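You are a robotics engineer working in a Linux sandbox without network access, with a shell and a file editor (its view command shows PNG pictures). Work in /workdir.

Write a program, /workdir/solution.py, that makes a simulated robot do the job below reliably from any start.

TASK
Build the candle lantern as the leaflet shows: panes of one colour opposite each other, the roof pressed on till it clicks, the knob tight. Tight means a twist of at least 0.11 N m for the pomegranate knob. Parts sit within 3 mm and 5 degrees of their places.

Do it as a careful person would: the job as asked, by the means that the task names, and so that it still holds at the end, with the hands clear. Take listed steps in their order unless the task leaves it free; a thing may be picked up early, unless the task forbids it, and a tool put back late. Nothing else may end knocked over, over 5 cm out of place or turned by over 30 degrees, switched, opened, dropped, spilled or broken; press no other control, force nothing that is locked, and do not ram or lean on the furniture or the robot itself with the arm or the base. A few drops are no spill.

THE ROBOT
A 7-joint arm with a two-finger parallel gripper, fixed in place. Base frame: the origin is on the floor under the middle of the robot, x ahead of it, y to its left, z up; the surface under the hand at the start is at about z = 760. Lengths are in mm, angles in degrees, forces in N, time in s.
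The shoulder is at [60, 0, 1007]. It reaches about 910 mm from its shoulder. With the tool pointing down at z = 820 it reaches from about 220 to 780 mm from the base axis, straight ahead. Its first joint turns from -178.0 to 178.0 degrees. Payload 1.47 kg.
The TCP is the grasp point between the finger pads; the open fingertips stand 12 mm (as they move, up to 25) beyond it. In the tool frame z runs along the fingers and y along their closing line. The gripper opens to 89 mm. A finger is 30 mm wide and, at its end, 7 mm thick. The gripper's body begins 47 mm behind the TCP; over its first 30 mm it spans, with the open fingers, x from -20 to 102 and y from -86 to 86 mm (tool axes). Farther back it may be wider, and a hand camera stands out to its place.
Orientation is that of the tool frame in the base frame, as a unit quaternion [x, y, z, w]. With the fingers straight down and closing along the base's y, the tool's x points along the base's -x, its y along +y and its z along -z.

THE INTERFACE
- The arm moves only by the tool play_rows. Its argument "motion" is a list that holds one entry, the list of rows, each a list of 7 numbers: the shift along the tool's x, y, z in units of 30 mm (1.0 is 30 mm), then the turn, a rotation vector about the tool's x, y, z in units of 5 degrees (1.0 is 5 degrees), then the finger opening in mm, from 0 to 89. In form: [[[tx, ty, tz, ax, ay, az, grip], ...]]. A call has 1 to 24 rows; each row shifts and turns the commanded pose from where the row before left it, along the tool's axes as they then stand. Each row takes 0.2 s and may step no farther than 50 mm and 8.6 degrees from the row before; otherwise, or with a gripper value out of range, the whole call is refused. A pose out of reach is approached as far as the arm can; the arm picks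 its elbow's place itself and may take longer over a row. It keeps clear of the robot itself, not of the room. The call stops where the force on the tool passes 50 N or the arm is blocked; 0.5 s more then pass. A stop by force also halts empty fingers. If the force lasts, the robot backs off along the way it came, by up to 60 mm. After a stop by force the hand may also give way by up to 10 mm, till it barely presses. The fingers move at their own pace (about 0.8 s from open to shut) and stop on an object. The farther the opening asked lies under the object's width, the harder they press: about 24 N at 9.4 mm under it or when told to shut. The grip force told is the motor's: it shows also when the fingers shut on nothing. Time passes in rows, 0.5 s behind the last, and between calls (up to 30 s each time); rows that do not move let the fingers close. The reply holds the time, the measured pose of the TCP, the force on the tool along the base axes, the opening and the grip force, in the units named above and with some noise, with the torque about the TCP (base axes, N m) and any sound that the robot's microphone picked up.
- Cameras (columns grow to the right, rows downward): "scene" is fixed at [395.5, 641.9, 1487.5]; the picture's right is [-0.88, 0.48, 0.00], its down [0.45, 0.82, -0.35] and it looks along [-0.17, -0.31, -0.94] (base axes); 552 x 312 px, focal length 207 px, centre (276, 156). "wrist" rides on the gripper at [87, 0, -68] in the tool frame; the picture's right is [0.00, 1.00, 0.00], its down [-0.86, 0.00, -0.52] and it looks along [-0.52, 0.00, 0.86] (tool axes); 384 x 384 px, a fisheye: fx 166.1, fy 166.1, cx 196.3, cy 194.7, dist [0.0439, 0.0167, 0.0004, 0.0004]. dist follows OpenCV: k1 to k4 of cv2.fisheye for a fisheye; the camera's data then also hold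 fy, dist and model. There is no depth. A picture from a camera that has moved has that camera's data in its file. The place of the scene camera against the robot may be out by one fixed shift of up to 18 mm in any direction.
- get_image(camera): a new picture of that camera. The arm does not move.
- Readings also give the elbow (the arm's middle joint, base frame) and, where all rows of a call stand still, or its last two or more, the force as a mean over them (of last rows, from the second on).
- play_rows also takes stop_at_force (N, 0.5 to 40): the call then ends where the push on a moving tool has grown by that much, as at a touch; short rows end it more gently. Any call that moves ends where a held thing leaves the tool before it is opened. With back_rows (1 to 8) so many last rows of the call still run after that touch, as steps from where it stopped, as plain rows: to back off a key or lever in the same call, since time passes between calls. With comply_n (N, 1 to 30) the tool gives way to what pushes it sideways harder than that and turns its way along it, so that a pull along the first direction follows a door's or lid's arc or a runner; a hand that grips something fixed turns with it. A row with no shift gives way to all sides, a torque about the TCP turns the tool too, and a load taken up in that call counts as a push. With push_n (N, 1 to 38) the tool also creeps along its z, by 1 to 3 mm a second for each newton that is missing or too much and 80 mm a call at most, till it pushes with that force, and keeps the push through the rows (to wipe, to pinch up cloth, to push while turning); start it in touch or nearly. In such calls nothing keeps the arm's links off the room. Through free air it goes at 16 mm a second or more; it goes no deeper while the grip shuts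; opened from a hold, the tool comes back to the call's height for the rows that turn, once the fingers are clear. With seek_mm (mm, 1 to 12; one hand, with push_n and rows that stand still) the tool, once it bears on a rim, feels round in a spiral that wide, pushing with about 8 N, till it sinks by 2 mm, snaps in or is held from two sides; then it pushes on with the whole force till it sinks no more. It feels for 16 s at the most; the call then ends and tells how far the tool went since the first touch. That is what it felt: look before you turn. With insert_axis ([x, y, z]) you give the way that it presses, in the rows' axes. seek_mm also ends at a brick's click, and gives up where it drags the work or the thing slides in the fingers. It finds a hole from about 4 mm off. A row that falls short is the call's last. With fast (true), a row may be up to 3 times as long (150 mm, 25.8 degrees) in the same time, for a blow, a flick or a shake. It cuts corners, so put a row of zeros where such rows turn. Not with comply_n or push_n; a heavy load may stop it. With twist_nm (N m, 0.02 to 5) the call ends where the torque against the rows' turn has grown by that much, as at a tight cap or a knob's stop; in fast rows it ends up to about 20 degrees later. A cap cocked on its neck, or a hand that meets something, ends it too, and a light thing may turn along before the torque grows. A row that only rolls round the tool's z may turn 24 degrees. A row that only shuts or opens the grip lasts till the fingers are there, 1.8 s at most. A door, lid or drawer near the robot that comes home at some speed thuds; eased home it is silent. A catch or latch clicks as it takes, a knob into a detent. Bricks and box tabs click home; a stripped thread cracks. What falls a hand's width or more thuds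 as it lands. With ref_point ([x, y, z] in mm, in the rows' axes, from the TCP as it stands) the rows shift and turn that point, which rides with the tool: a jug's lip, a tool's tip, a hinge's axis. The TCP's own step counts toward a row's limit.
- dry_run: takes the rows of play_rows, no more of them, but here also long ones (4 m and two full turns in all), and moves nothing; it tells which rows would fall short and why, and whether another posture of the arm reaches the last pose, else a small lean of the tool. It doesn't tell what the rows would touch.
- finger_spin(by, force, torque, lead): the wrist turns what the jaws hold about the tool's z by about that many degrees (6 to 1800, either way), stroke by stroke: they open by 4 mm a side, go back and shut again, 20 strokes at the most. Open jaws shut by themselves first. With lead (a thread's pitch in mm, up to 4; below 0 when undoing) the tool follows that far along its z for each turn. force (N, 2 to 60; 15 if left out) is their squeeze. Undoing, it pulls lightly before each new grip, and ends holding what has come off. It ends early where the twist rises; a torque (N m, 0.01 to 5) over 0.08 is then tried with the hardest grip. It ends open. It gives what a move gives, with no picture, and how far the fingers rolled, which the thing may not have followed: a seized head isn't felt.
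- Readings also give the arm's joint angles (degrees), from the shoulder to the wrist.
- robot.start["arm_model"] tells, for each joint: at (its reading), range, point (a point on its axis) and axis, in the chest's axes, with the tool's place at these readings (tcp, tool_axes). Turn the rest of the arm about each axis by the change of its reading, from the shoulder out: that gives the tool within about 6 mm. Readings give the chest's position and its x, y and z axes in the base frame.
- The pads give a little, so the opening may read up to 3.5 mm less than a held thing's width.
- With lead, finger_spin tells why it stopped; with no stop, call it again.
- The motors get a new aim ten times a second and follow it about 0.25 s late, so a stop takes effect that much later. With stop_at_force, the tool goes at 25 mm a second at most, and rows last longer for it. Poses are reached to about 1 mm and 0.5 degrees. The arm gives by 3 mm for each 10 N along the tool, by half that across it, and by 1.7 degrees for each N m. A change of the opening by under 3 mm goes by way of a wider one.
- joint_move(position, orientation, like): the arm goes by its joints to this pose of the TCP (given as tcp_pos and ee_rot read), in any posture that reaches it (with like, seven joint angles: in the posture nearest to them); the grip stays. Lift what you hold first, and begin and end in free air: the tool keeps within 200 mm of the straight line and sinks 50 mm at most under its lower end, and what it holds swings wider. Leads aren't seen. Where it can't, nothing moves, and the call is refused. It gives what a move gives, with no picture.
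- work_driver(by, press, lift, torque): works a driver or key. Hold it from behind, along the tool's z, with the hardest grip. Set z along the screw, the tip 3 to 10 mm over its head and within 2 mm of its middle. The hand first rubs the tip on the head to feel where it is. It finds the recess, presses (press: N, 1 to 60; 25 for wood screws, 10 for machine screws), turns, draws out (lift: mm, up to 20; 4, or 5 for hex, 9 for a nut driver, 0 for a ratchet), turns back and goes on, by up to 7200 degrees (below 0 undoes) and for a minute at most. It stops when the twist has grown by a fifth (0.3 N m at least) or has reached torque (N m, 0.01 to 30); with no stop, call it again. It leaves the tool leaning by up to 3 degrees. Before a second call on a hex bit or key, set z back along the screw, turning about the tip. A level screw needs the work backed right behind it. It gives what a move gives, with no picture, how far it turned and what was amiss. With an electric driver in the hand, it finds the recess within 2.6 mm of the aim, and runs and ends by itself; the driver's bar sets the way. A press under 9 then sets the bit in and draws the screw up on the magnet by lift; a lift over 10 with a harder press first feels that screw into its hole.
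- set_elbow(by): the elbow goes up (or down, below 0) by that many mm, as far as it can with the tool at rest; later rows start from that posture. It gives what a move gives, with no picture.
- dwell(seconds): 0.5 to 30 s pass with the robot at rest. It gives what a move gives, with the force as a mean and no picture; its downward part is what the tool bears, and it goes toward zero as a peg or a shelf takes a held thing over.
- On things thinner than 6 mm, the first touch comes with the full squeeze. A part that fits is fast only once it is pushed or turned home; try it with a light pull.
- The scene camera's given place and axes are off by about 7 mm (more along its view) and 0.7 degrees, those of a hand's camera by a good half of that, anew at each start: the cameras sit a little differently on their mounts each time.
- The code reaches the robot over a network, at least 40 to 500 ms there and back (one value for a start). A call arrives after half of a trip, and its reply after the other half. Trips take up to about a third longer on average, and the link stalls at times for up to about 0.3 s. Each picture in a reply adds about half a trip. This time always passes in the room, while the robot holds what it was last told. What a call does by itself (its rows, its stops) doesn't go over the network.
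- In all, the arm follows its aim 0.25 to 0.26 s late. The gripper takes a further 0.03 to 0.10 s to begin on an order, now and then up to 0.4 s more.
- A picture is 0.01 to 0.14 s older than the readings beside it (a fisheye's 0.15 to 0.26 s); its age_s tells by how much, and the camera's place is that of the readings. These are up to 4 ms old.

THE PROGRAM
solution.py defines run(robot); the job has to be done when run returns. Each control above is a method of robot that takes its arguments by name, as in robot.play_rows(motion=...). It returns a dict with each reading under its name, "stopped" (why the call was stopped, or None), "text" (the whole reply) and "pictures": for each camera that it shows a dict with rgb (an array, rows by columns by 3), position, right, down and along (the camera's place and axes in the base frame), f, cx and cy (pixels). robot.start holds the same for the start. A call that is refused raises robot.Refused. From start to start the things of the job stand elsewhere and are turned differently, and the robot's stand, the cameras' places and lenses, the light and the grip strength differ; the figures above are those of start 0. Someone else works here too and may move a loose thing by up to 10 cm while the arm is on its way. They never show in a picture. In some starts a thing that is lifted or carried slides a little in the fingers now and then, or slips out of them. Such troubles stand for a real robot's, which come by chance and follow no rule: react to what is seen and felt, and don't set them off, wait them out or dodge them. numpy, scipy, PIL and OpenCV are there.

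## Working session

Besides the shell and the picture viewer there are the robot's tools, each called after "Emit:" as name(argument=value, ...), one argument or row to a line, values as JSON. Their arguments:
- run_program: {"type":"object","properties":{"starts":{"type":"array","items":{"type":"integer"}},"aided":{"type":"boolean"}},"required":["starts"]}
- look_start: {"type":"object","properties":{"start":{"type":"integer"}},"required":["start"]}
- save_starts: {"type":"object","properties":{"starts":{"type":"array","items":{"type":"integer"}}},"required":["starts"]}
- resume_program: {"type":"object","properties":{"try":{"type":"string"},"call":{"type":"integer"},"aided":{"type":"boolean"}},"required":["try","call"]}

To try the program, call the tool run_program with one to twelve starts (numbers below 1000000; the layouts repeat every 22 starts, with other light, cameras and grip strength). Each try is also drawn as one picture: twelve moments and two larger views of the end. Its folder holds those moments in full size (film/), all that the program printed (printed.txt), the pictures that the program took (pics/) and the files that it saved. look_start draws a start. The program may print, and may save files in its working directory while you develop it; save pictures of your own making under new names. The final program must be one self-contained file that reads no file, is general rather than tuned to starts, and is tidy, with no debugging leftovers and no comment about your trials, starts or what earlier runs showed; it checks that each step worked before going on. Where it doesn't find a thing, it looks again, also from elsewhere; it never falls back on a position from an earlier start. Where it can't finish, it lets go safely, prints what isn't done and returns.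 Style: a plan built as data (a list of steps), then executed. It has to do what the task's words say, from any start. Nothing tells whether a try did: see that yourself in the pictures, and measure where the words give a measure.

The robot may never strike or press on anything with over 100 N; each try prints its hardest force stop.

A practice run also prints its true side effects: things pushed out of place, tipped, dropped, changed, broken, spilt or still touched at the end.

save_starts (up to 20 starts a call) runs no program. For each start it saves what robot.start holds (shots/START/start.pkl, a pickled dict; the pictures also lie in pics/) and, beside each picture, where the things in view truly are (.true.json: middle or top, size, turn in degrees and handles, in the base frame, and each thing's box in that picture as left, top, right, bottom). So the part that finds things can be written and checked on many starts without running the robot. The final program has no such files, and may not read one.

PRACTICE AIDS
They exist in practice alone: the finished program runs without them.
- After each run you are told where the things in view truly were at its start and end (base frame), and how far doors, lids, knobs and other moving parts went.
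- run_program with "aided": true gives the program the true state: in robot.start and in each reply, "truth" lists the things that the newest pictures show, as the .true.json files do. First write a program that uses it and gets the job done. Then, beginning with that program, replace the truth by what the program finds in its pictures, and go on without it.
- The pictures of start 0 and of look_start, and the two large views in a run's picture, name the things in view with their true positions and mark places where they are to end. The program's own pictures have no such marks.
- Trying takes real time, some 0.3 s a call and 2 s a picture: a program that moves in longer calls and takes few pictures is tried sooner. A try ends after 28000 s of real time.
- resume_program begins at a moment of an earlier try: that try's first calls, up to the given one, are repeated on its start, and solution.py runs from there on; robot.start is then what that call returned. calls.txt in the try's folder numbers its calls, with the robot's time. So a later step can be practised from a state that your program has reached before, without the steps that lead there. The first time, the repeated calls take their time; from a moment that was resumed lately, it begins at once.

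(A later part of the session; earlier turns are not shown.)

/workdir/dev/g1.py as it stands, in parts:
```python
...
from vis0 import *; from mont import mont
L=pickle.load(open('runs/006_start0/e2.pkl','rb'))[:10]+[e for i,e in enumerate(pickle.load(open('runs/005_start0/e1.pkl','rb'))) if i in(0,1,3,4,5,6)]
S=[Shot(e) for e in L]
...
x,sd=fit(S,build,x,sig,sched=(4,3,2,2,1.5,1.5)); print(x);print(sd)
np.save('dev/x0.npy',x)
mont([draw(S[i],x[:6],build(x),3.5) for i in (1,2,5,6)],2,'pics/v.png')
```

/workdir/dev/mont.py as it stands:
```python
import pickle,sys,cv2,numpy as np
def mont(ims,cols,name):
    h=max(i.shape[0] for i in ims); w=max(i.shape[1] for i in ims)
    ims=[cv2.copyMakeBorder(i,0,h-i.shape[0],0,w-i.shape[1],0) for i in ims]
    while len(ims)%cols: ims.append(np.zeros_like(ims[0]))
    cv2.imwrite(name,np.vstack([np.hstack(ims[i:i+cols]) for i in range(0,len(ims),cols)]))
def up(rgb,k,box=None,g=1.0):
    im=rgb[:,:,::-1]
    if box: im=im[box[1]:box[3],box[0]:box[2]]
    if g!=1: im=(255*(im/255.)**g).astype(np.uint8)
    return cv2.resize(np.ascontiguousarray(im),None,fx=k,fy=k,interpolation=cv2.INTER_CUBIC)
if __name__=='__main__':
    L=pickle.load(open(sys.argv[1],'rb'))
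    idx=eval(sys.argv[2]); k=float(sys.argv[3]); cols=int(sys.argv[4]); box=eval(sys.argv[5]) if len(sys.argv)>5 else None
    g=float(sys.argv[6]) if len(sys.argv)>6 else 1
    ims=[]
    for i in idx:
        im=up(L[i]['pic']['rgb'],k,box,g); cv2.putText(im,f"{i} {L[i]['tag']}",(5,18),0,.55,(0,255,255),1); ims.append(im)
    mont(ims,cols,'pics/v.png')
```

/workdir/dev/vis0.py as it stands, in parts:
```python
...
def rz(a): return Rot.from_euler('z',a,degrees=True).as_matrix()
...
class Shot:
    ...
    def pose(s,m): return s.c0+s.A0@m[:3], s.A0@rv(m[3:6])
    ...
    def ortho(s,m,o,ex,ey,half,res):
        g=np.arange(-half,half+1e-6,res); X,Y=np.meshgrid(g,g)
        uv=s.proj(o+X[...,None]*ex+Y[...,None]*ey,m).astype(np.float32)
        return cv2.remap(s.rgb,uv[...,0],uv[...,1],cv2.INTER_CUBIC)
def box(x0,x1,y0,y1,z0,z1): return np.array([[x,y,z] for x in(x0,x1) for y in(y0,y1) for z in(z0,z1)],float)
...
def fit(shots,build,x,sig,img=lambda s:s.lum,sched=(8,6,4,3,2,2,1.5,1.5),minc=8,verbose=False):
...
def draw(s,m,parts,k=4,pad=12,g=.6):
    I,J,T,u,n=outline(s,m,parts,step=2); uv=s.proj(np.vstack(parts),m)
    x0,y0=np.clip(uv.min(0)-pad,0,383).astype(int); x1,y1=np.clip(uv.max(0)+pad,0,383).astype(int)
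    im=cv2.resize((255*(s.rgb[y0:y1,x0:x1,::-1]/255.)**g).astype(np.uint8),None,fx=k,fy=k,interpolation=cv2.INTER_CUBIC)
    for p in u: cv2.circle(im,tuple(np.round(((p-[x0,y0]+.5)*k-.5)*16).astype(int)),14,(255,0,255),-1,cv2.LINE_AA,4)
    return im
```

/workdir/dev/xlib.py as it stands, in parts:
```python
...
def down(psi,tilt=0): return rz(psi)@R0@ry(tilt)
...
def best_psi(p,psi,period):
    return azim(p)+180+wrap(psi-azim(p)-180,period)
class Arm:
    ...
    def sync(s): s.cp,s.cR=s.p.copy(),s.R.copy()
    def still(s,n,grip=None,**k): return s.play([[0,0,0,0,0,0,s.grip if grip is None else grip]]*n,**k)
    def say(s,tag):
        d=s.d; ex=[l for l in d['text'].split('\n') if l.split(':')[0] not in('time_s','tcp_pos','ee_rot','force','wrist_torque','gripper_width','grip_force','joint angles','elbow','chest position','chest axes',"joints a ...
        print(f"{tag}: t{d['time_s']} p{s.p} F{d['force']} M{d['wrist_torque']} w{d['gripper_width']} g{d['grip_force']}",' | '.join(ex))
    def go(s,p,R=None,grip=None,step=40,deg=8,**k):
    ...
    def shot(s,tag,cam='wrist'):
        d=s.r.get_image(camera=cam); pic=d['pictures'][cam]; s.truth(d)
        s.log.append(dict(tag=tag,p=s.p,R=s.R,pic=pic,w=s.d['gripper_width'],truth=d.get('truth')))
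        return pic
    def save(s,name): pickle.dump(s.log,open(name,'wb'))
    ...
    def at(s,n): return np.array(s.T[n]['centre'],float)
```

```bash
cd /workdir && python3 - <<'E'
import sys; sys.path.insert(0,'dev')
from vis0 import *; from mont import *
L=pickle.load(open('runs/007_start8/e3.pkl','rb'))
print([(i,e['tag']) for i,e in enumerate(L)])
S=[Shot(e) for e in L if e['tag']=='f']
def build(x,s=None):
    X,Y,Z,yaw,hb,h00,h0,a,b,fl,H=x[7:18]
    parts=[box(-hb,hb,-hb,hb,h00,h0)]
    for k in range(4):
        R=rz(90*k)
        parts+= [box(a,b,a,b,h0,H)@R.T, box(fl,a,a,b,h0,H)@R.T, box(a,b,fl,a,h0,H)@R.T]
    return [p@rz(yaw).T+[X,Y,Z] for p in parts]
x=[0]*7+[408,193,760,116,62.7,6,11,42.5,51,37.8,119]
x,sd=fit(S,build,x,[4,4,4,.5,.5,.5,0, 5,5,0,2, 0,0,0,0,0,0,0])
x,sd=fit(S,build,x,[4,4,4,.5,.5,.5,.3, 5,5,0,2, 3,3,3,3,3,3,3],sched=(3,2,1.5,1.5)); print(x,sd)
for s in S:
    y,_=fit([s],build,x,[0]*7+[3,3,3,2]+[0]*7,sched=(2,1.5)); print(y[7:11]-x[7:11])
np.save('dev/x8.npy',x)
ims=[]
for e in L:
    if e['tag']=='post':
        s=Shot(e); c,_=s.pose(x[:6]); R=rz(x[10]); l=(c-x[7:10])@R; print(l)
        sg=np.sign(l[:2]); o=x[7:10]+R@[45*sg[0],45*sg[1],x[17]]
        im=s.ortho(x[:6],o,R[:,0]*sg[0],R[:,1]*sg[1],15,.06)[:,:,::-1]; im=(255*np.clip(im/110.,0,1)**.7).astype(np.uint8).copy()
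        for v in range(30,61,5):
            k=int((v-30)/.06); cv2.line(im,(k,0),(k,12),(0,255,255)); cv2.line(im,(0,k),(12,k),(0,255,255)); cv2.putText(im,str(v),(k+2,24),0,.4,(0,0,255))
        ims.append(im)
mont(ims,3,'pics/v.png')
E
```

```text
[(0, 'all'), (1, 'all'), (2, 'f'), (3, 'f'), (4, 'f'), (5, 'f'), (6, 'f'), (7, 'f'), (8, 'post'), (9, 'post'), (10, 'post'), (11, 'lantern candle'), (12, 'lantern candle'), (13, 'lantern candle'), (14, 'lantern candle'), (15, 'lantern candle'), (16, 'pomegranate knob'), (17, 'pomegranate knob'), (18, 'pomegranate knob'), (19, 'pomegranate knob'), (20, 'pomegranate knob'), (21, 'lantern roof'), (22, 'lantern roof'), (23, 'lantern roof'), (24, 'lantern roof'), (25, 'lantern roof'), (26, 'pane'), (27, 'pane'), (28, 'pane'), (29, 'pane'), (30, 'pane'), (31, 'pane')]
n 1325 med 0.15716814769971948 inl 0.8883018867924528
n 1329 med 0.13606407074598312 inl 0.90744920993228
[ -0.53  -1.78  -2.38   0.36   0.07   0.02  -0.13 408.16 192.67 760.   115.74  62.8    6.82  11.66  42.85  51.16  37.93 119.39] [0.05 0.09 0.11 0.02 0.02 0.02 0.04 0.02 0.02 0.   0.03 0.1  0.65 0.25 0.09 0.05 0.04 0.14]
n 138 med 0.12495355914268806 inl 0.855072463768116
[ 0.16  0.41  0.54 -0.09]
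n 228 med 0.09338559029677809 inl 0.9078947368421053
[-0.11 -0.07  0.13 -0.01]
n 280 med 0.13405903483408854 inl 0.9142857142857143
[ 0.01  0.03 -0.02 -0.06]
n 186 med 0.11609264399710321 inl 0.9623655913978495
[0.01 0.14 0.22 0.06]
n 214 med 0.12835381344805466 inl 0.897196261682243
[ 0.3  -0.06  0.22 -0.05]
n 282 med 0.10424006197242497 inl 0.9397163120567376
[ 0.    0.01 -0.08  0.02]
[-47.36  44.51 165.72]
[-20.72  45.65 166.12]
[-47.16  18.21 166.62]
```

View /workdir/pics/v.png

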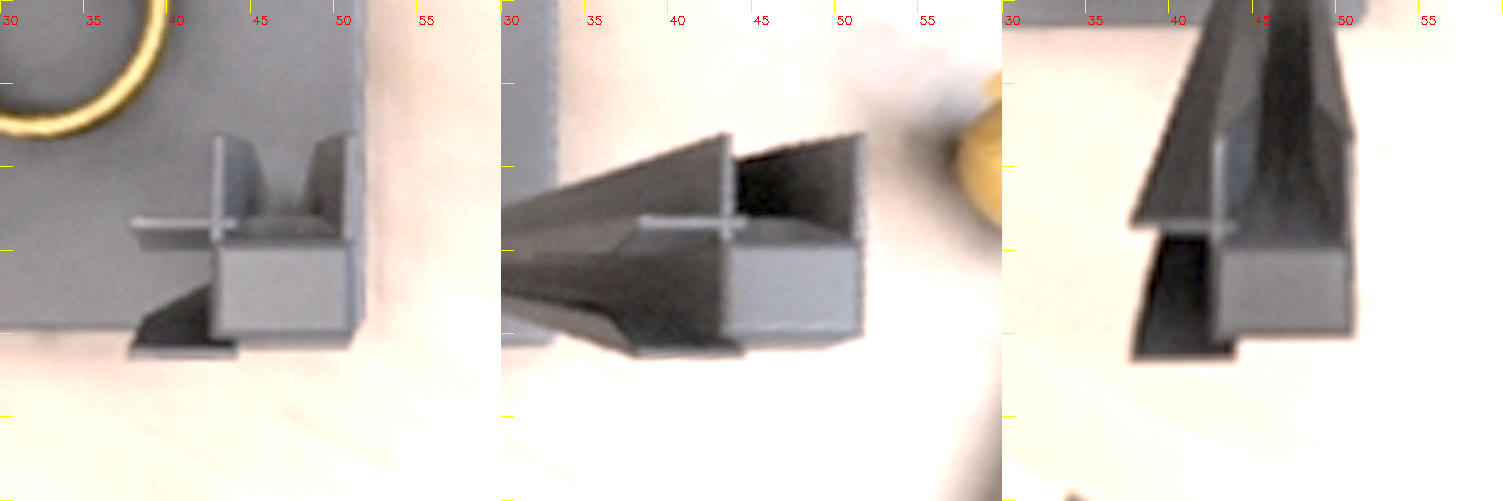

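```bash
cd /workdir && python3 - <<'E'
import sys; sys.path.insert(0,'dev')
from vis0 import *; from mont import *
ims=[]
def crop(e,P,half,k):
    s=Shot(e); c,A=s.pose(np.zeros(6)); w=P-c; w/=np.linalg.norm(w); ex=np.cross(A[:,1],w); ex/=np.linalg.norm(ex); ey=np.cross(w,ex)
    im=s.ortho(np.zeros(6),P,ex,ey,half,2*half/k)[:,:,::-1]; return (255*(im/255.)**.8).astype(np.uint8)
L=pickle.load(open('runs/007_start8/e3.pkl','rb')); M=pickle.load(open('runs/007_start15/e3.pkl','rb'))
for i in (11,12,13,14,15): ims.append(crop(L[i],np.array([337,-212,790.]),45,300))
for i in (16,17,18,19,20): ims.append(crop(L[i],np.array([453,39,775.]),32,300))
for i in (11,12,13,14,15): ims.append(crop(M[i],np.array([325,282,780.]),45,300))
for i in (16,17,18,19,20): ims.append(crop(M[i],np.array([401,389,780.]),32,300))
mont(ims,5,'pics/v.png')
E
```

```text
(no output)
```

View /workdir/pics/v.png

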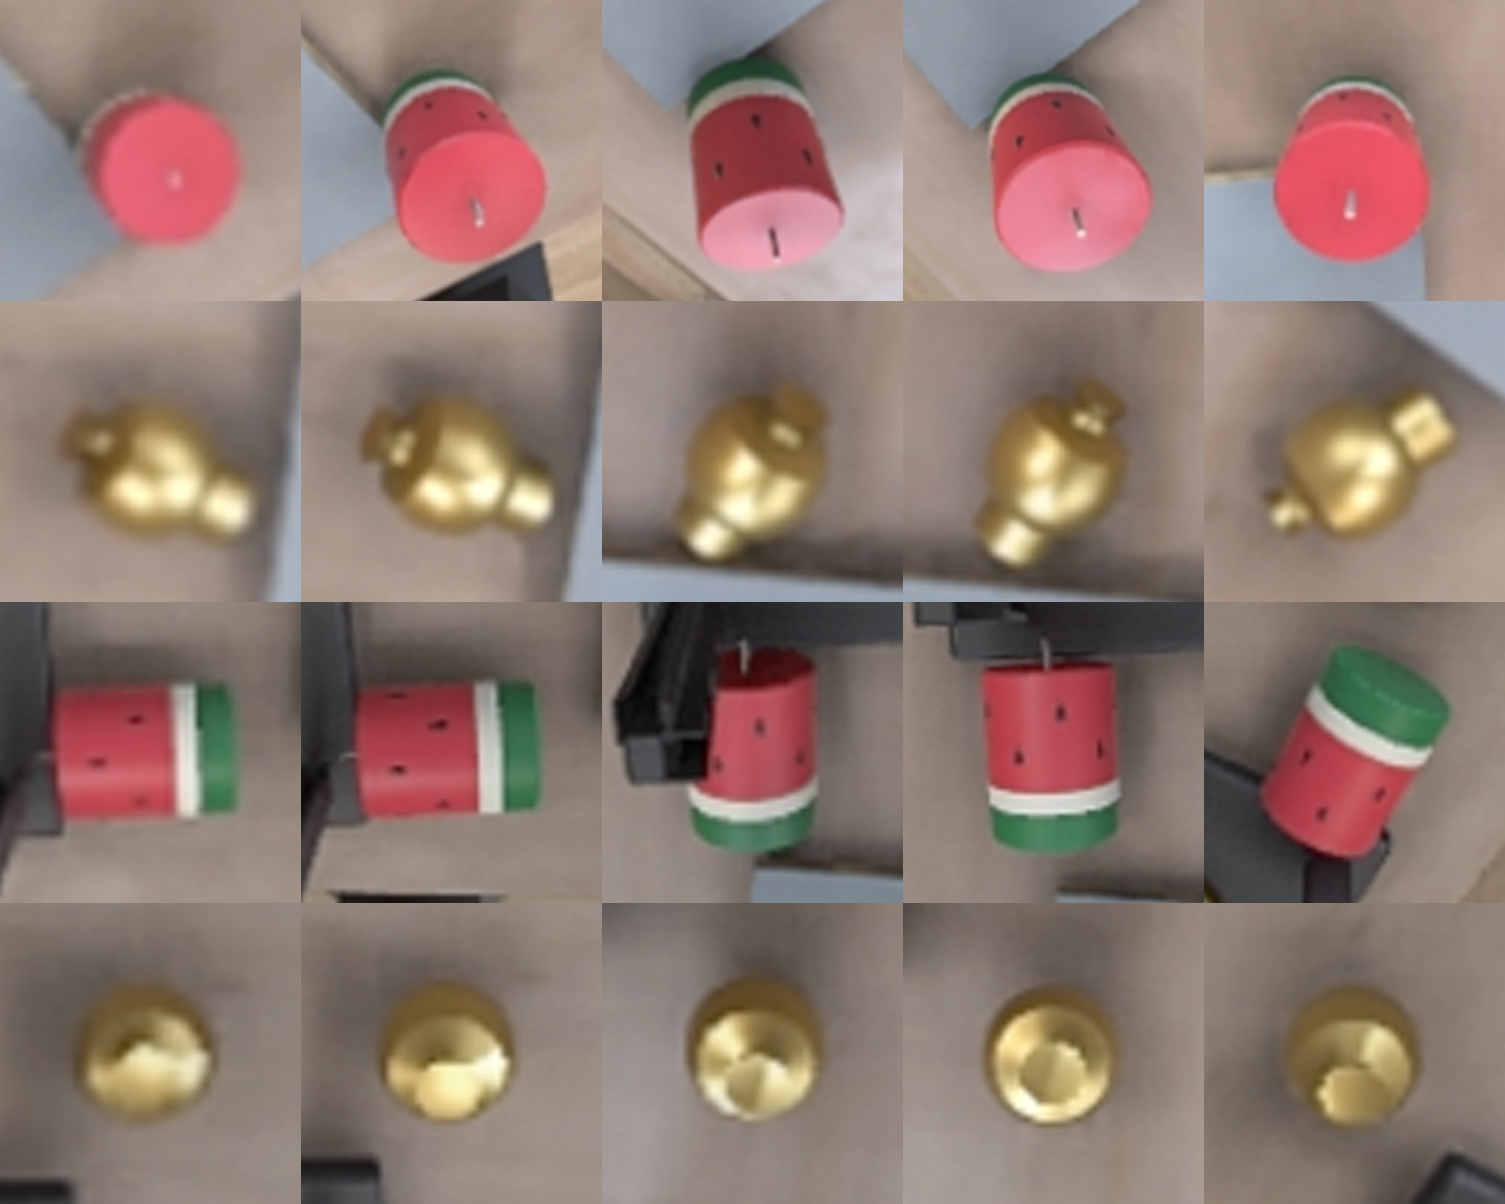

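```bash
cd /workdir && cat > dev/g2.py <<'E'
import sys; sys.path.insert(0,'dev')
from vis0 import *; from mont import *
L=pickle.load(open('runs/007_start8/e3.pkl','rb')); x8=np.load('dev/x8.npy'); m=list(x8[:6])
L0=pickle.load(open('runs/005_start0/e1.pkl','rb')); m0=np.load('dev/x0.npy')[:6]
def sq(h,z): return np.array([[a*h,b*h,z] for a in(-1,1) for b in(-1,1)],float)
def tri(obs):
    A=np.zeros((3,3));b=np.zeros(3)
    for c,d in obs:
        M=np.eye(3)-np.outer(d,d);A+=M;b+=M@c
    return np.linalg.solve(A,b)
S=[Shot(L[i]) for i in range(21,26)]
def build(x,s=None):
    X,Y,Z,yaw,h,z0,z1,c,z2,z3=x[7:17]
    return [p@rz(yaw).T+[X,Y,Z] for p in [np.vstack([sq(h,z0),sq(h,z1),sq(c,z2)]),np.vstack([sq(c,z2),sq(c,z3)])]]
x=m+[-.13,490,-100,769,-82,60,5,8,19,38,60]
x,sd=fit(S,build,x,[0]*7+[3,3,0,2,0,5,5,0,0,0]); print(x[7:],sd[7:])
x,sd=fit(S,build,x,[0]*7+[3,3,0,2,2,5,5,2,5,5],sched=(3,2,2,1.5)); print(x[7:],sd[7:])
ims=[]
R=rz(x[10])
for s in S[1:4]:
  ims.append(draw(s,x[:6],build(x),3.2,g=.5))
mont(ims,3,'pics/v.png')
for i in (1,2,3,4):
    s=S[i]; c,_=s.pose(x[:6]); print((c-x[7:10])@R)
ims=[]
for i,z in ((2,60),(3,60),(2,66)):
    s=S[i]; im=s.ortho(x[:6],x[7:10]+[0,0,z],R[:,0],R[:,1],40,.16)[:,:,::-1]; im=(255*np.clip(im/130.,0,1)**.8).astype(np.uint8).copy()
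    for v in range(-40,41,10):
        k=int((v+40)/.16); cv2.line(im,(k,0),(k,12),(0,255,255)); cv2.line(im,(0,k),(12,k),(0,255,255)); cv2.putText(im,str(v),(k+2,24),0,.4,(0,0,255))
    ims.append(im)
a=cv2.imread('pics/v.png'); b=np.hstack(ims); mont([a,b],1,'pics/v.png')
E
python3 dev/g2.py
```

```text
n 691 med 0.1429281121364941 inl 0.8408104196816208
[ 490.58 -100.87  769.    -82.12   60.      7.04   11.69   19.     38.     60.  ] [0.02 0.03 0.   0.03 0.   0.28 0.04 0.   0.   0.  ]
n 699 med 0.1272438729557609 inl 0.9356223175965666
[ 490.55 -100.87  769.    -82.1    60.27    8.7    11.12   17.88   38.     59.26] [0.02 0.03 0.   0.03 0.04 0.35 0.09 0.12 5.   0.14]
[ -2.41  89.47 160.11]
[-89.92  -1.13 159.92]
[-40.14  -1.07 159.32]
[ 76.67  44.24 159.02]
```

View /workdir/pics/v.png

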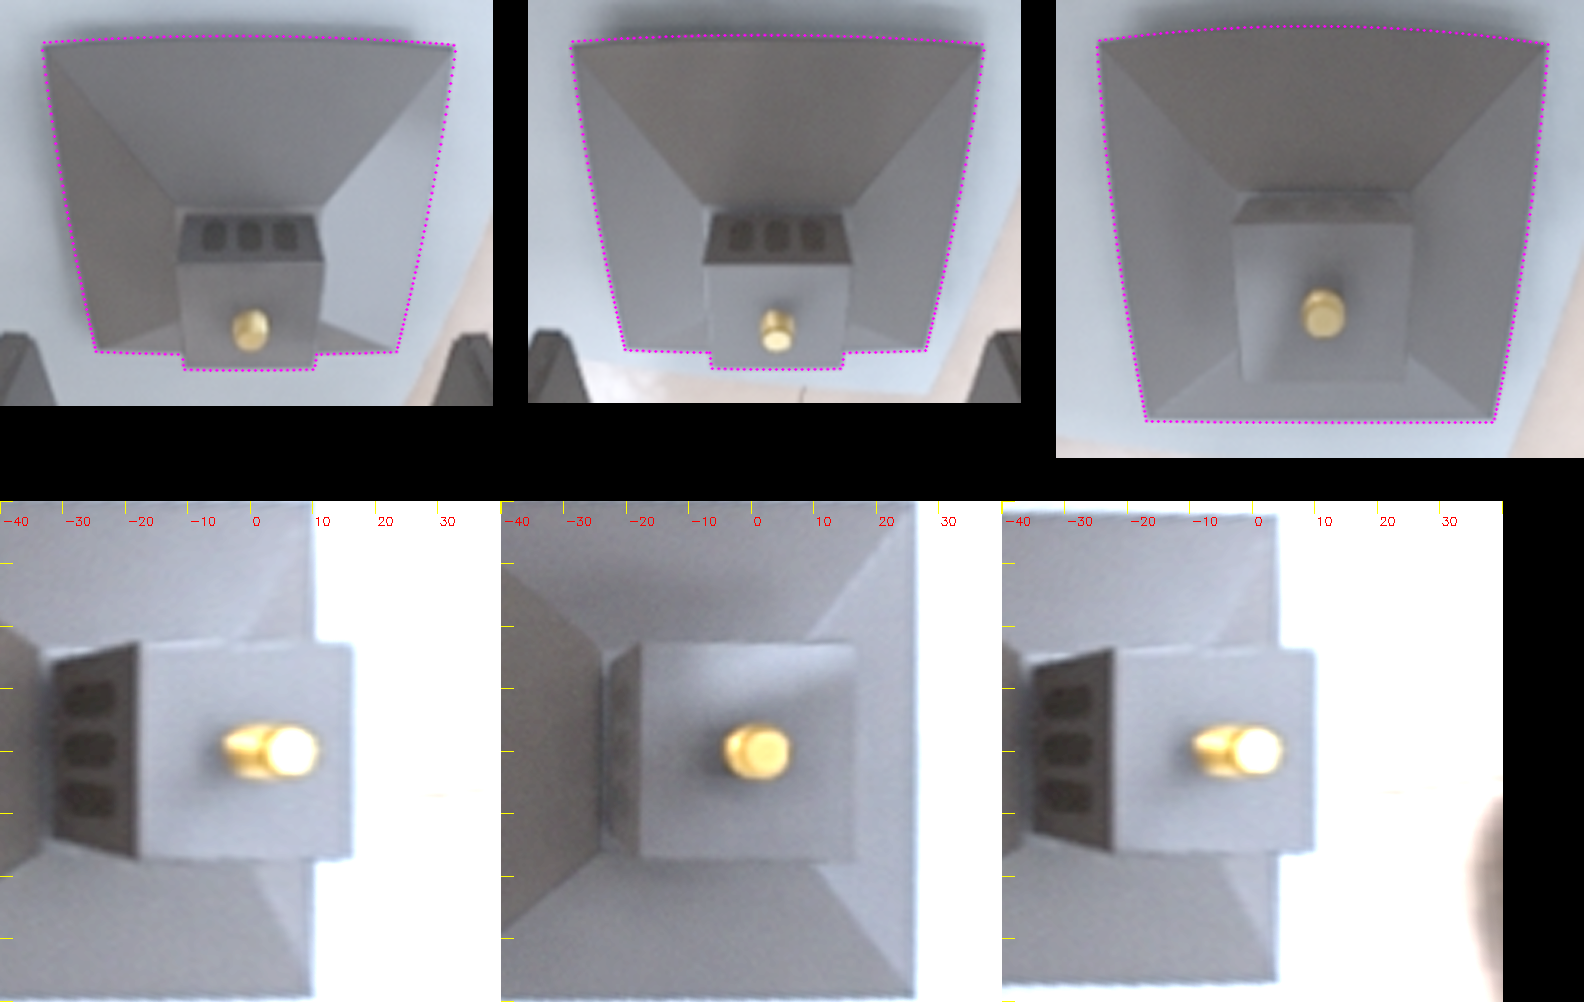

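```bash
cd /workdir && cat > dev/e4.py <<'E'
def run(robot):
    a=Arm(robot)
    try: work(a,robot)
    finally: a.save('e4.pkl')
def settle(a,p,R,tol=.45):
    a.go(p,R)
    for i in range(5):
        e=np.array(p)-a.p
        if np.linalg.norm(e[:2])<tol: break
        a.go(a.cp+e*[.7,.7,0])
    a.say(f'settled {i}')
def work(a,robot):
    F=np.array([371.4,485.8]); y=best_psi(F,-135.5,90); UP=985
    a.go([400,300,1050],down(y)); a.shot('all')
    P=a.at('lantern candle'); psi=best_psi(P,0,1)
    a.go([P[0],P[1],900],down(psi),grip=64); a.shot('c'); P=a.at('lantern candle')
    a.go([P[0],P[1],P[2]+26+2]); a.still(1,0); a.say('candle grip'); a.shot('c held')
    a.go([P[0],P[1],UP]); a.still(3); a.say('lifted'); a.shot('c held')
    a.go([*F,UP],down(y)); settle(a,[*F,850],down(y)); a.shot('c over')
    a.go(a.cp-[0,0,35],step=4,stop_at_force=4); a.say('candle down'); a.shot('c in')
    a.still(1,56); a.go([*F,UP]); a.shot('c done'); print(a.T['lantern candle'])
    panes=a.panes
    for k,side in ((0,0),(2,180),(1,90),(3,270)):
        P=np.array(panes[k]['centre'],float); psi=best_psi(P,panes[k]['yaw'],180)
        a.go([P[0],P[1],UP],down(psi),grip=26); settle(a,[P[0],P[1],905],down(psi)); a.shot('p above')
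        a.go([P[0],P[1],873+2]); a.still(1,0); a.say('pane grip'); a.shot('p held')
        a.go([P[0],P[1],905],step=10); a.go([P[0],P[1],1010]); a.still(3); a.say('lifted'); a.shot('p held')
        G=F+(rz(y+side)@[0,47,0])[:2]; psi=best_psi(G,y+side,180)
        a.go([*G,1010],down(psi)); settle(a,[*G,879+106+4],down(psi)); a.shot('p over'); a.shot('p over','scene')
        a.go(a.cp-[0,0,20],step=3,stop_at_force=4); a.say('pane in')
        if a.d['stopped']: a.shot('p stuck'); return
        a.go(a.cp-[0,0,105],step=5,stop_at_force=8); a.say('pane down'); a.shot('p in')
        a.still(1,14); a.go([*G,UP]); a.shot('p done')
    print([x for x in a.panes], a.T['lantern frame'])
    P=a.at('lantern roof'); psi=best_psi(P,a.T['lantern roof']['yaw'],90)
    a.go([P[0],P[1],UP],down(psi),grip=60); a.shot('r'); P=a.at('lantern roof'); psi=best_psi(P,a.T['lantern roof']['yaw'],90)
    settle(a,[P[0],P[1],870],down(psi)); a.go([P[0],P[1],769+42+24]); a.still(1,0); a.say('roof grip'); a.shot('r held')
    a.go([P[0],P[1],UP]); a.still(3); a.say('lifted'); a.shot('r held')
    a.go([*F,UP],down(y)); settle(a,[*F,879+66+5],down(y)); a.shot('r over'); a.shot('r over','scene')
    a.go(a.cp-[0,0,25],step=2,stop_at_force=4); a.say('roof touch')
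    for i in range(14):
        a.go(a.cp-[0,0,1.5]); a.still(2); a.say('press')
        if abs(a.d['force'][2])>34: break
    a.shot('r in'); print(a.T['lantern roof'])
    a.go(a.cp+[0,0,8]); a.say('up'); a.still(1,56); a.go([*F,1020]); a.shot('r done'); print(a.T['lantern roof'])
E
cat dev/xlib.py dev/e4.py > solution.py
```

```text
(no output)
```

Emit:
run_program(
  starts=[0],
  aided=true,
)

```text
start 0: the program ran to its end; ended at 218 s after 175 calls; force stops 0; side effects: none; picture: runs/008_start0/film.png
truly, at the start (base frame, mm): lantern frame middle [372.0, 486.0, 819.0], turned -136.0 degrees; lantern candle middle [368.0, 326.0, 786.0], turned -156.0 degrees; red glass pane middle [103.0, 552.0, 821.0], turned -53.0 degrees; green glass pane middle [149.0, 587.0, 821.0], turned -53.0 degrees; red glass pane middle [242.0, 657.0, 821.0], turned -53.0 degrees; green glass pane middle [196.0, 622.0, 821.0], turned -53.0 degrees; lantern roof middle [571.0, 130.0, 802.0], turned -38.0 degrees; pomegranate knob middle [328.0, 256.0, 780.0], turned 146.0 degrees; glass pane board middle [173.0, 604.0, 773.0], turned -53.0 degrees
truly, at the end (base frame, mm): lantern frame middle [372.0, 486.0, 819.0], turned -136.0 degrees; green glass pane middle [405.0, 518.0, 826.0], turned -46.0 degrees; lantern roof middle [372.0, 486.0, 903.0], turned -45.0 degrees; glass pane board middle [172.0, 604.0, 773.0], turned -53.0 degrees; lantern leaflet middle [714.0, 502.0, 893.0], turned -45.0 degrees; lantern roof board middle [542.0, 243.0, 764.0], turned -41.0 degrees; glass measuring jug middle [514.0, 827.0, 809.0], turned -87.0 degrees
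 g23.8 
stopped: t182.7 p[371.6 485.9 943.9] F[0.6, 0.8, -0.8] M[0.09, -0.03, 0.01] w36.1 g23.5 stopped in row 6: the force on the tool changed by as much as was asked; the commanded pose now lies on the row's line, as far along as the tool got
roof touch: t182.7 p[371.6 485.9 943.9] F[0.6, 0.8, -0.8] M[0.09, -0.03, 0.01] w36.1 g23.5 stopped in row 6: the force on the tool changed by as much as was asked; the commanded pose now lies on the row's line, as far along as the tool got
press: t184.8 p[371.8 486.  944. ] F[0.8, 0.3, 2.3] M[0.22, -0.04, -0.02] w36.1 g23.4 mean force: [-0.08, -0.53, 2.48]
press: t186.9 p[371.9 485.9 943.5] F[-0.1, -1.1, 3.9] M[0.29, -0.02, 0.03] w36.1 g23.6 mean force: [-0.45, -1.49, 3.86]
press: t189.1 p[372.6 486.2 940.5] F[2.1, 1.9, 1.4] M[0.32, -0.12, -0.07] w36.1 g23.9 mean force: [1.93, 2.12, 1.14]
press: t191.2 p[373.3 486.3 937.1] F[1.9, 3.1, -1.1] M[0.26, -0.17, -0.13] w36.1 g24.1 mean force: [2.47, 3.25, -0.26]
press: t193.3 p[373.1 486.2 936.9] F[3.1, 3.7, 0.9] M[0.22, -0.18, -0.17] w36.1 g24.1 mean force: [3.38, 4.17, 0.45]
press: t195.4 p[373.1 486.8 936.3] F[2.6, 2.7, 1.8] M[0.1, -0.15, -0.15] w36.1 g24.2 mean force: [2.41, 2.24, 1.59]
press: t197.6 p[373.1 487.1 935.6] F[4.4, 6.1, 2.8] M[-0.07, -0.04, -0.08] w36.1 g24.0 mean force: [4.13, 5.2, 2.7]
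press: t199.7 p[373.7 487.6 935.3] F[3.6, 6.2, 3.4] M[-0.11, 0.08, -0.11] w36.1 g24.0 mean force: [3.57, 5.35, 4.1]
press: t201.9 p[374.  487.8 935.1] F[3.2, 2.8, 6.6] M[-0.12, 0.04, -0.07] w36.1 g24.5 mean force: [3.63, 3.47, 5.96]
press: t204.0 p[373.9 487.7 935.1] F[3.2, 3.6, 8.8] M[-0.08, 0.04, -0.06] w36.1 g24.2 mean force: [3.77, 3.93, 8.8]
press: t206.2 p[373.9 487.7 935. ] F[2.9, 2.5, 9.7] M[-0.07, 0.08, -0.06] w36.1 g24.2 mean force: [3.34, 3.13, 10.27]
press: t208.2 p[373.9 487.7 935. ] F[3.0, 2.7, 11.7] M[-0.09, 0.0, -0.09] w36.1 g24.6 mean force: [2.18, 1.82, 12.58]
press: t210.3 p[373.9 487.6 934.9] F[3.0, 3.0, 13.4] M[-0.09, 0.03, -0.1] w36.1 g23.8 mean force: [3.21, 3.35, 13.31]
press: t212.5 p[373.9 487.6 934.9] F[2.5, 0.1, 15.3] M[-0.03, 0.07, -0.12] w36.1 g24.0 mean force: [1.26, 0.33, 15.62]
{'name': 'lantern roof', 'centre': [372.0, 486.0, 903.0], 'size': [120.0, 120.0, 66.0], 'yaw': -45.0, 'tilt': 0, 'foot_top_z': [870.0, 936.0]}
up: t213.9 p[373.8 487.6 934.9] F[4.3, 4.0, 6.0] M[0.13, -0.1, -0.12] w36.1 g23.4 
{'name': 'lantern roof', 'centre': [372.0, 486.0, 903.0], 'size': [120.0, 120.0, 66.0], 'yaw': -45.0, 'tilt': 0, 'foot_top_z': [870.0, 936.0]}
```

```bash
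cd /workdir && head -42 runs/008_start0/printed.txt | cut -c1-200 | sed 's/stopped in row \([0-9]*\): the force on the tool changed.*/STOP \1/' | grep -v '^stopped'; python3 -c "
import pickle
L=pickle.load(open('runs/008_start0/e4.pkl','rb')); print([(i,e['tag']) for i,e in enumerate(L)])"
```

```text
candle grip: t9.1 p[368.1 326.5 813.1] F[0.1, 0.2, 0.2] M[0.01, 0.0, -0.02] w39.7 g24.1 mean force: [0.03, 0.02, 0.12]
lifted: t12.7 p[369.7 326.7 985.8] F[-0.3, -0.1, -0.1] M[0.01, 0.03, -0.02] w39.7 g23.8 mean force: [0.0, -0.13, -0.6]
settled 2: t18.1 p[371.3 486.1 849.3] F[0.1, 0.4, -1.4] M[0.01, 0.04, 0.0] w39.7 g23.4 
candle down: t20.9 p[371.5 487.2 827.3] F[0.1, 0.0, 0.3] M[0.03, 0.02, 0.03] w39.7 g24.2 STOP 8
{'name': 'lantern candle', 'centre': [371.0, 487.0, 800.0], 'size': [40.0, 40.0, 52.0], 'yaw': -159.0, 'tilt': 0, 'foot_top_z': [774.0, 826.0]}
settled 4: t35.0 p[103.  552.6 905.7] F[0.0, -0.4, -0.5] M[0.0, -0.03, 0.01] w25.6 g0.0 
pane grip: t37.9 p[102.6 551.7 874.6] F[1.1, 1.1, 0.8] M[0.07, -0.07, -0.02] w3.0 g20.4 mean force: [0.5, 0.41, -0.06]
lifted: t42.6 p[ 101.5  553.8 1009.4] F[0.7, -0.2, 0.1] M[-0.01, -0.03, 0.0] w3.0 g21.1 mean force: [-0.2, 0.18, -0.53]
settled 4: t52.0 p[404.2 451.8 989.2] F[0.7, -0.4, 0.0] M[0.01, 0.0, 0.0] w3.0 g21.1 
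pane in: t55.0 p[404.4 452.3 967.9] F[-0.2, 0.9, -0.8] M[-0.02, -0.02, 0.03] w3.0 g21.2 
pane down: t59.9 p[404.4 452.5 879.6] F[-0.3, -0.1, 0.6] M[0.05, -0.03, 0.0] w3.0 g21.3 STOP 21
settled 0: t67.5 p[242.2 656.7 905.9] F[0.5, 0.0, -1.2] M[0.0, 0.02, 0.0] w26.1 g0.0 
pane grip: t71.9 p[242.2 656.7 877.2] F[0.1, -0.8, 1.2] M[-0.03, 0.01, 0.03] w3.0 g21.0 mean force: [-0.15, -0.14, 0.2]
lifted: t76.4 p[243.1 655.5 998.8] F[0.8, 0.2, -0.6] M[-0.02, 0.0, -0.01] w3.0 g21.1 mean force: [-0.11, 0.16, -0.97]
settled 4: t85.7 p[339.2 519.7 989.7] F[-0.4, -0.8, -0.9] M[0.01, -0.02, -0.03] w3.0 g21.2 
pane in: t88.7 p[339.3 519.7 968.5] F[0.6, 0.7, -0.3] M[0.02, 0.01, 0.02] w3.0 g21.1 
pane down: t93.5 p[338.8 519.5 882.3] F[0.4, 0.9, 0.7] M[0.03, -0.04, 0.02] w3.0 g21.1 STOP 20
settled 1: t102.2 p[148.8 587.3 904.5] F[-0.4, 0.5, 0.6] M[0.0, -0.01, 0.01] w26.2 g0.0 
pane grip: t105.0 p[148.7 586.8 873.7] F[0.7, 0.3, 0.5] M[0.06, -0.01, 0.03] w2.6 g21.3 mean force: [-0.08, 0.35, 0.01]
lifted: t111.1 p[ 145.8  587.9 1009.5] F[-1.3, 0.4, -0.3] M[0.01, -0.01, 0.04] w2.6 g21.1 mean force: [-0.06, 0.01, -0.73]
settled 0: t114.6 p[404.9 518.5 988.3] F[0.6, -0.5, -0.5] M[0.03, -0.01, -0.02] w2.6 g20.8 
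pane in: t117.5 p[404.9 518.5 968.1] F[0.1, -0.3, -0.5] M[0.05, -0.05, 0.03] w2.6 g21.5 
pane down: t122.4 p[405.2 518.6 878.8] F[0.3, 0.0, 1.8] M[0.02, -0.02, 0.02] w2.6 g20.7 STOP 21
settled 4: t133.9 p[195.8 622.3 902.8] F[0.5, -1.0, 0.0] M[0.0, -0.06, -0.01] w25.9 g0.1 
pane grip: t136.7 p[194.8 623.4 873.9] F[-1.1, -0.1, 1.2] M[0.0, 0.0, 0.0] w2.9 g20.8 mean force: [-0.08, 0.01, -0.14]
lifted: t141.5 p[ 196.7  621.7 1007.5] F[0.2, 1.3, -0.9] M[0.0, -0.01, -0.04] w2.9 g21.0 mean force: [0.14, 0.16, -0.54]
settled 2: t146.9 p[337.9 453.2 988.2] F[0.5, 0.0, -0.8] M[0.0, 0.0, -0.02] w2.9 g21.0 
pane in: t149.9 p[337.6 454.5 966.4] F[0.1, -1.1, -0.1] M[-0.01, -0.01, 0.0] w2.9 g21.1 
pane down: t154.7 p[337.9 454.3 878.9] F[0.4, 0.6, 0.9] M[0.01, -0.01, 0.0] w2.9 g21.3 STOP 20
[{'name': 'red glass pane', 'centre': [405.0, 452.0, 826.0], 'size': [84.0, 3.0, 104.0], 'yaw': -135.0, 'tilt': 0, 'foot_top_z': [774.0, 878.0]}, {'name': 'green glass pane', 'centre': [405.0, 518.0, 
settled 3: t166.0 p[571.3 129.8 869.7] F[0.3, 0.2, 0.2] M[0.0, 0.01, 0.01] w60.4 g0.1 
roof grip: t168.5 p[573.1 132.  834.1] F[0.1, 0.2, 0.4] M[-0.01, -0.07, -0.01] w36.1 g23.8 mean force: [0.05, 0.1, 0.1]
lifted: t172.0 p[572.6 130.1 983.9] F[0.3, -0.2, -0.9] M[0.01, -0.03, -0.02] w36.1 g24.0 mean force: [0.2, -0.21, -1.2]
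settled 2: t179.8 p[371.7 485.8 950.3] F[0.3, -0.3, -0.7] M[-0.04, 0.01, 0.0] w36.1 g23.8 
roof touch: t182.7 p[371.6 485.9 943.9] F[0.6, 0.8, -0.8] M[0.09, -0.03, 0.01] w36.1 g23.5 STOP 6
[(0, 'all'), (1, 'c'), (2, 'c held'), (3, 'c held'), (4, 'c over'), (5, 'c in'), (6, 'c done'), (7, 'p above'), (8, 'p held'), (9, 'p held'), (10, 'p over'), (11, 'p over'), (12, 'p in'), (13, 'p done'), (14, 'p above'), (15, 'p held'), (16, 'p held'), (17, 'p over'), (18, 'p over'), (19, 'p in'), (20, 'p done'), (21, 'p above'), (22, 'p held'), (23, 'p held'), (24, 'p over'), (25, 'p over'), (26, 'p in'), (27, 'p done'), (28, 'p above'), (29, 'p held'), (30, 'p held'), (31, 'p over'), (32, 'p over'), (33, 'p in'), (34, 'p done'), (35, 'r'), (36, 'r held'), (37, 'r held'), (38, 'r over'), (39, 'r over'), (40, 'r in'), (41, 'r done')]
```

View /workdir/runs/008_start0/film.png

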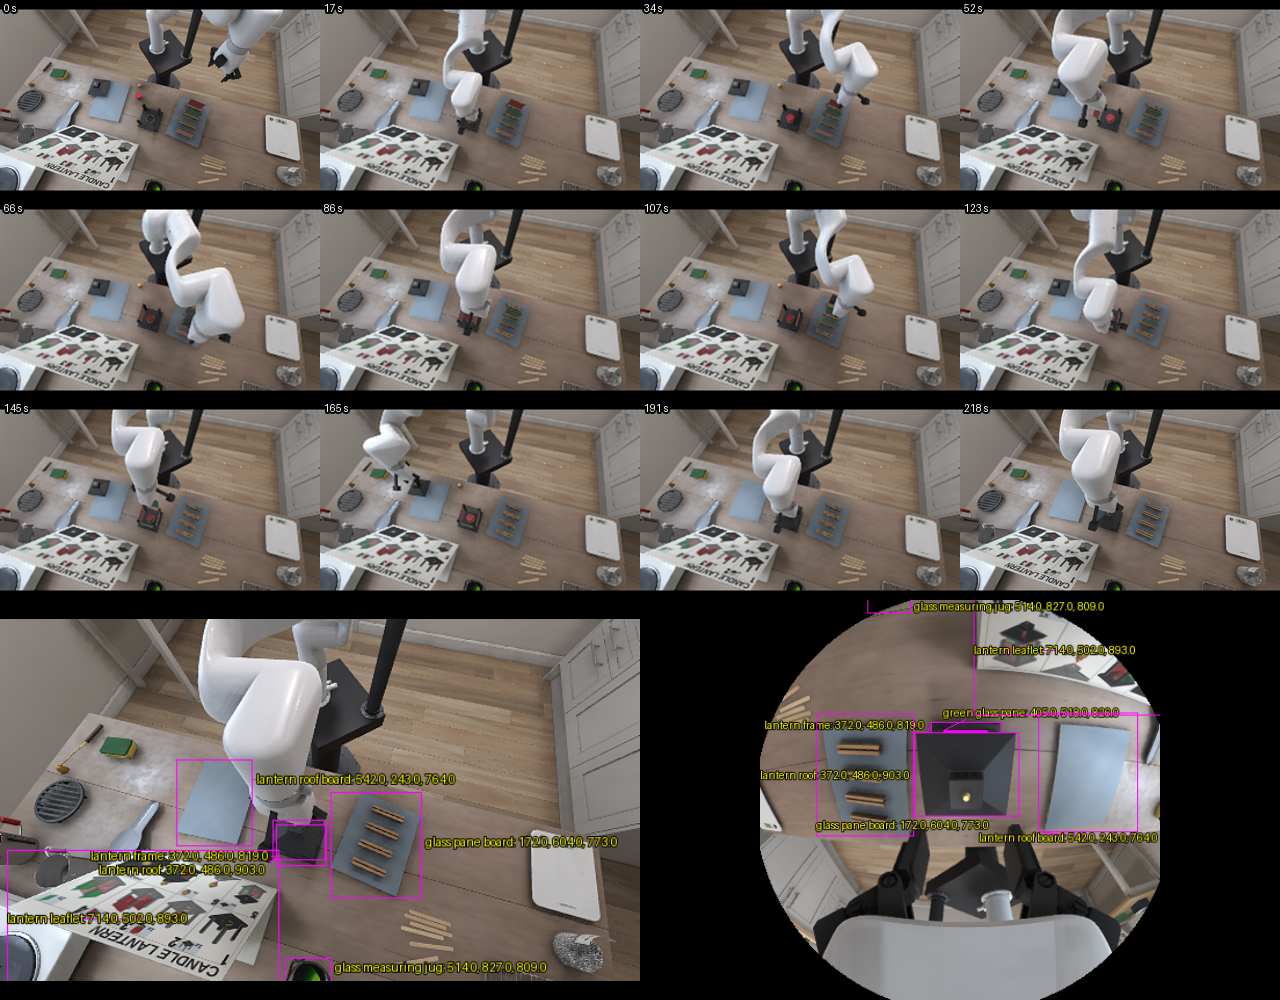

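```bash
cd /workdir && python3 dev/mont.py runs/008_start0/e4.pkl "[3,4,9,10,12,30,31,38]" 1.7 4 "(80,60,310,330)" 0.7; tail -32 runs/008_start0/calls.txt | cut -c1-120 | head -40
```

```text
144 184.8 s play_rows
145 185.8 s play_rows
146 186.9 s play_rows
147 187.9 s play_rows
148 189.1 s play_rows
149 190.0 s play_rows
150 191.2 s play_rows
151 192.1 s play_rows
152 193.3 s play_rows
153 194.2 s play_rows
154 195.4 s play_rows
155 196.3 s play_rows
156 197.6 s play_rows
157 198.5 s play_rows
158 199.7 s play_rows
159 200.6 s play_rows
160 201.9 s play_rows
161 202.9 s play_rows
162 204.0 s play_rows
163 205.0 s play_rows
164 206.2 s play_rows
165 207.1 s play_rows
166 208.2 s play_rows
167 209.2 s play_rows
168 210.3 s play_rows
169 211.3 s play_rows
170 212.5 s play_rows
171 212.8 s get_image
172 213.9 s play_rows
173 215.9 s play_rows
174 217.4 s play_rows
175 217.7 s get_image
```

View /workdir/pics/v.png

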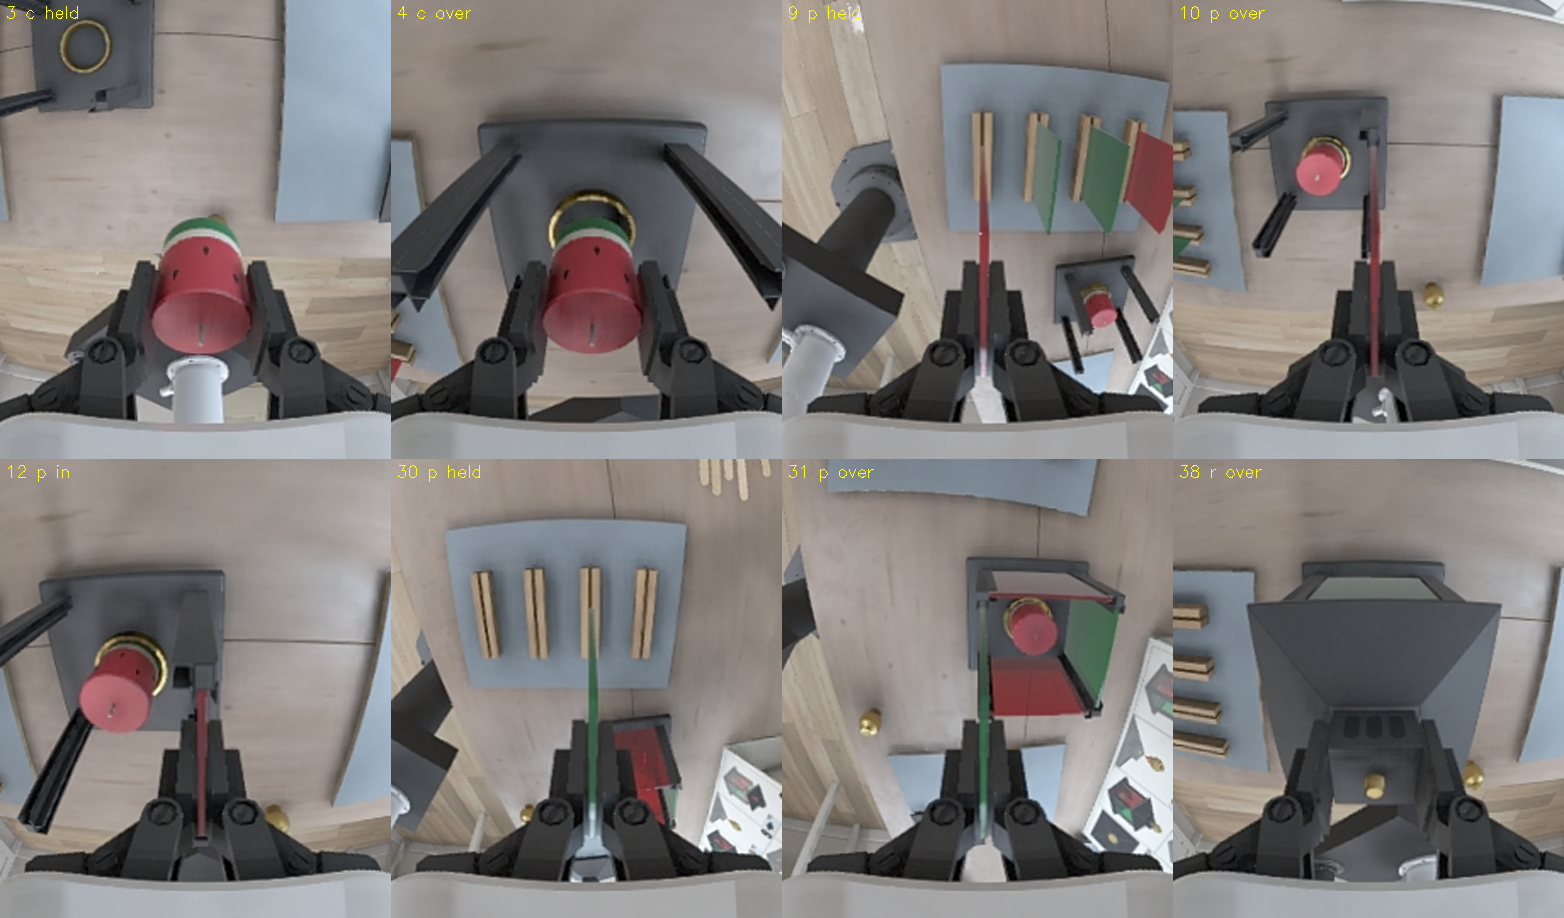

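```bash
cd /workdir && cat > dev/e5.py <<'E'
def run(robot):
    a=Arm(robot); a.grip=0
    try: work(a,robot)
    finally: a.save('e5.pkl')
def settle(a,p,R,tol=.45):
    a.go(p,R)
    for i in range(5):
        e=np.array(p)-a.p
        if np.linalg.norm(e[:2])<tol: break
        a.go(a.cp+e*[.7,.7,0])
    a.say(f'settled {i}')
def work(a,robot):
    F=np.array([371.6,485.9]); y=best_psi(F,-135.5,90); UP=1020
    for n in (16,20,24,28,32,36):
        a.still(6,0,push_n=n); a.say(f'push {n}')
        if 'click' in a.d['text']: break
    a.shot('r in'); print(a.T['lantern roof'])
    a.still(4,0,push_n=2); a.say('relax')
    a.still(1,56); a.sync(); a.go([*F,UP],down(y)); a.shot('r done'); print(a.T['lantern roof'])
    P=np.array([328,256,780.]); psi=best_psi(P,0,1)
    a.go([P[0],P[1],UP],down(psi),grip=50); a.shot('k'); P=a.at('pomegranate knob')
    settle(a,[P[0],P[1],840],down(psi)); a.go([P[0],P[1],795]); a.still(1,0); a.say('knob grip'); a.shot('k held')
    a.go([P[0],P[1],UP]); a.still(3); a.say('lifted'); a.shot('k held')
    a.go([*F,UP],down(y)); settle(a,[*F,936+35+5],down(y)); a.shot('k over')
    a.go(a.cp-[0,0,20],step=2,stop_at_force=3); a.say('knob touch'); a.shot('k on'); print(a.T['pomegranate knob'])
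E
cat dev/xlib.py dev/e5.py > solution.py
```

```text
(no output)
```

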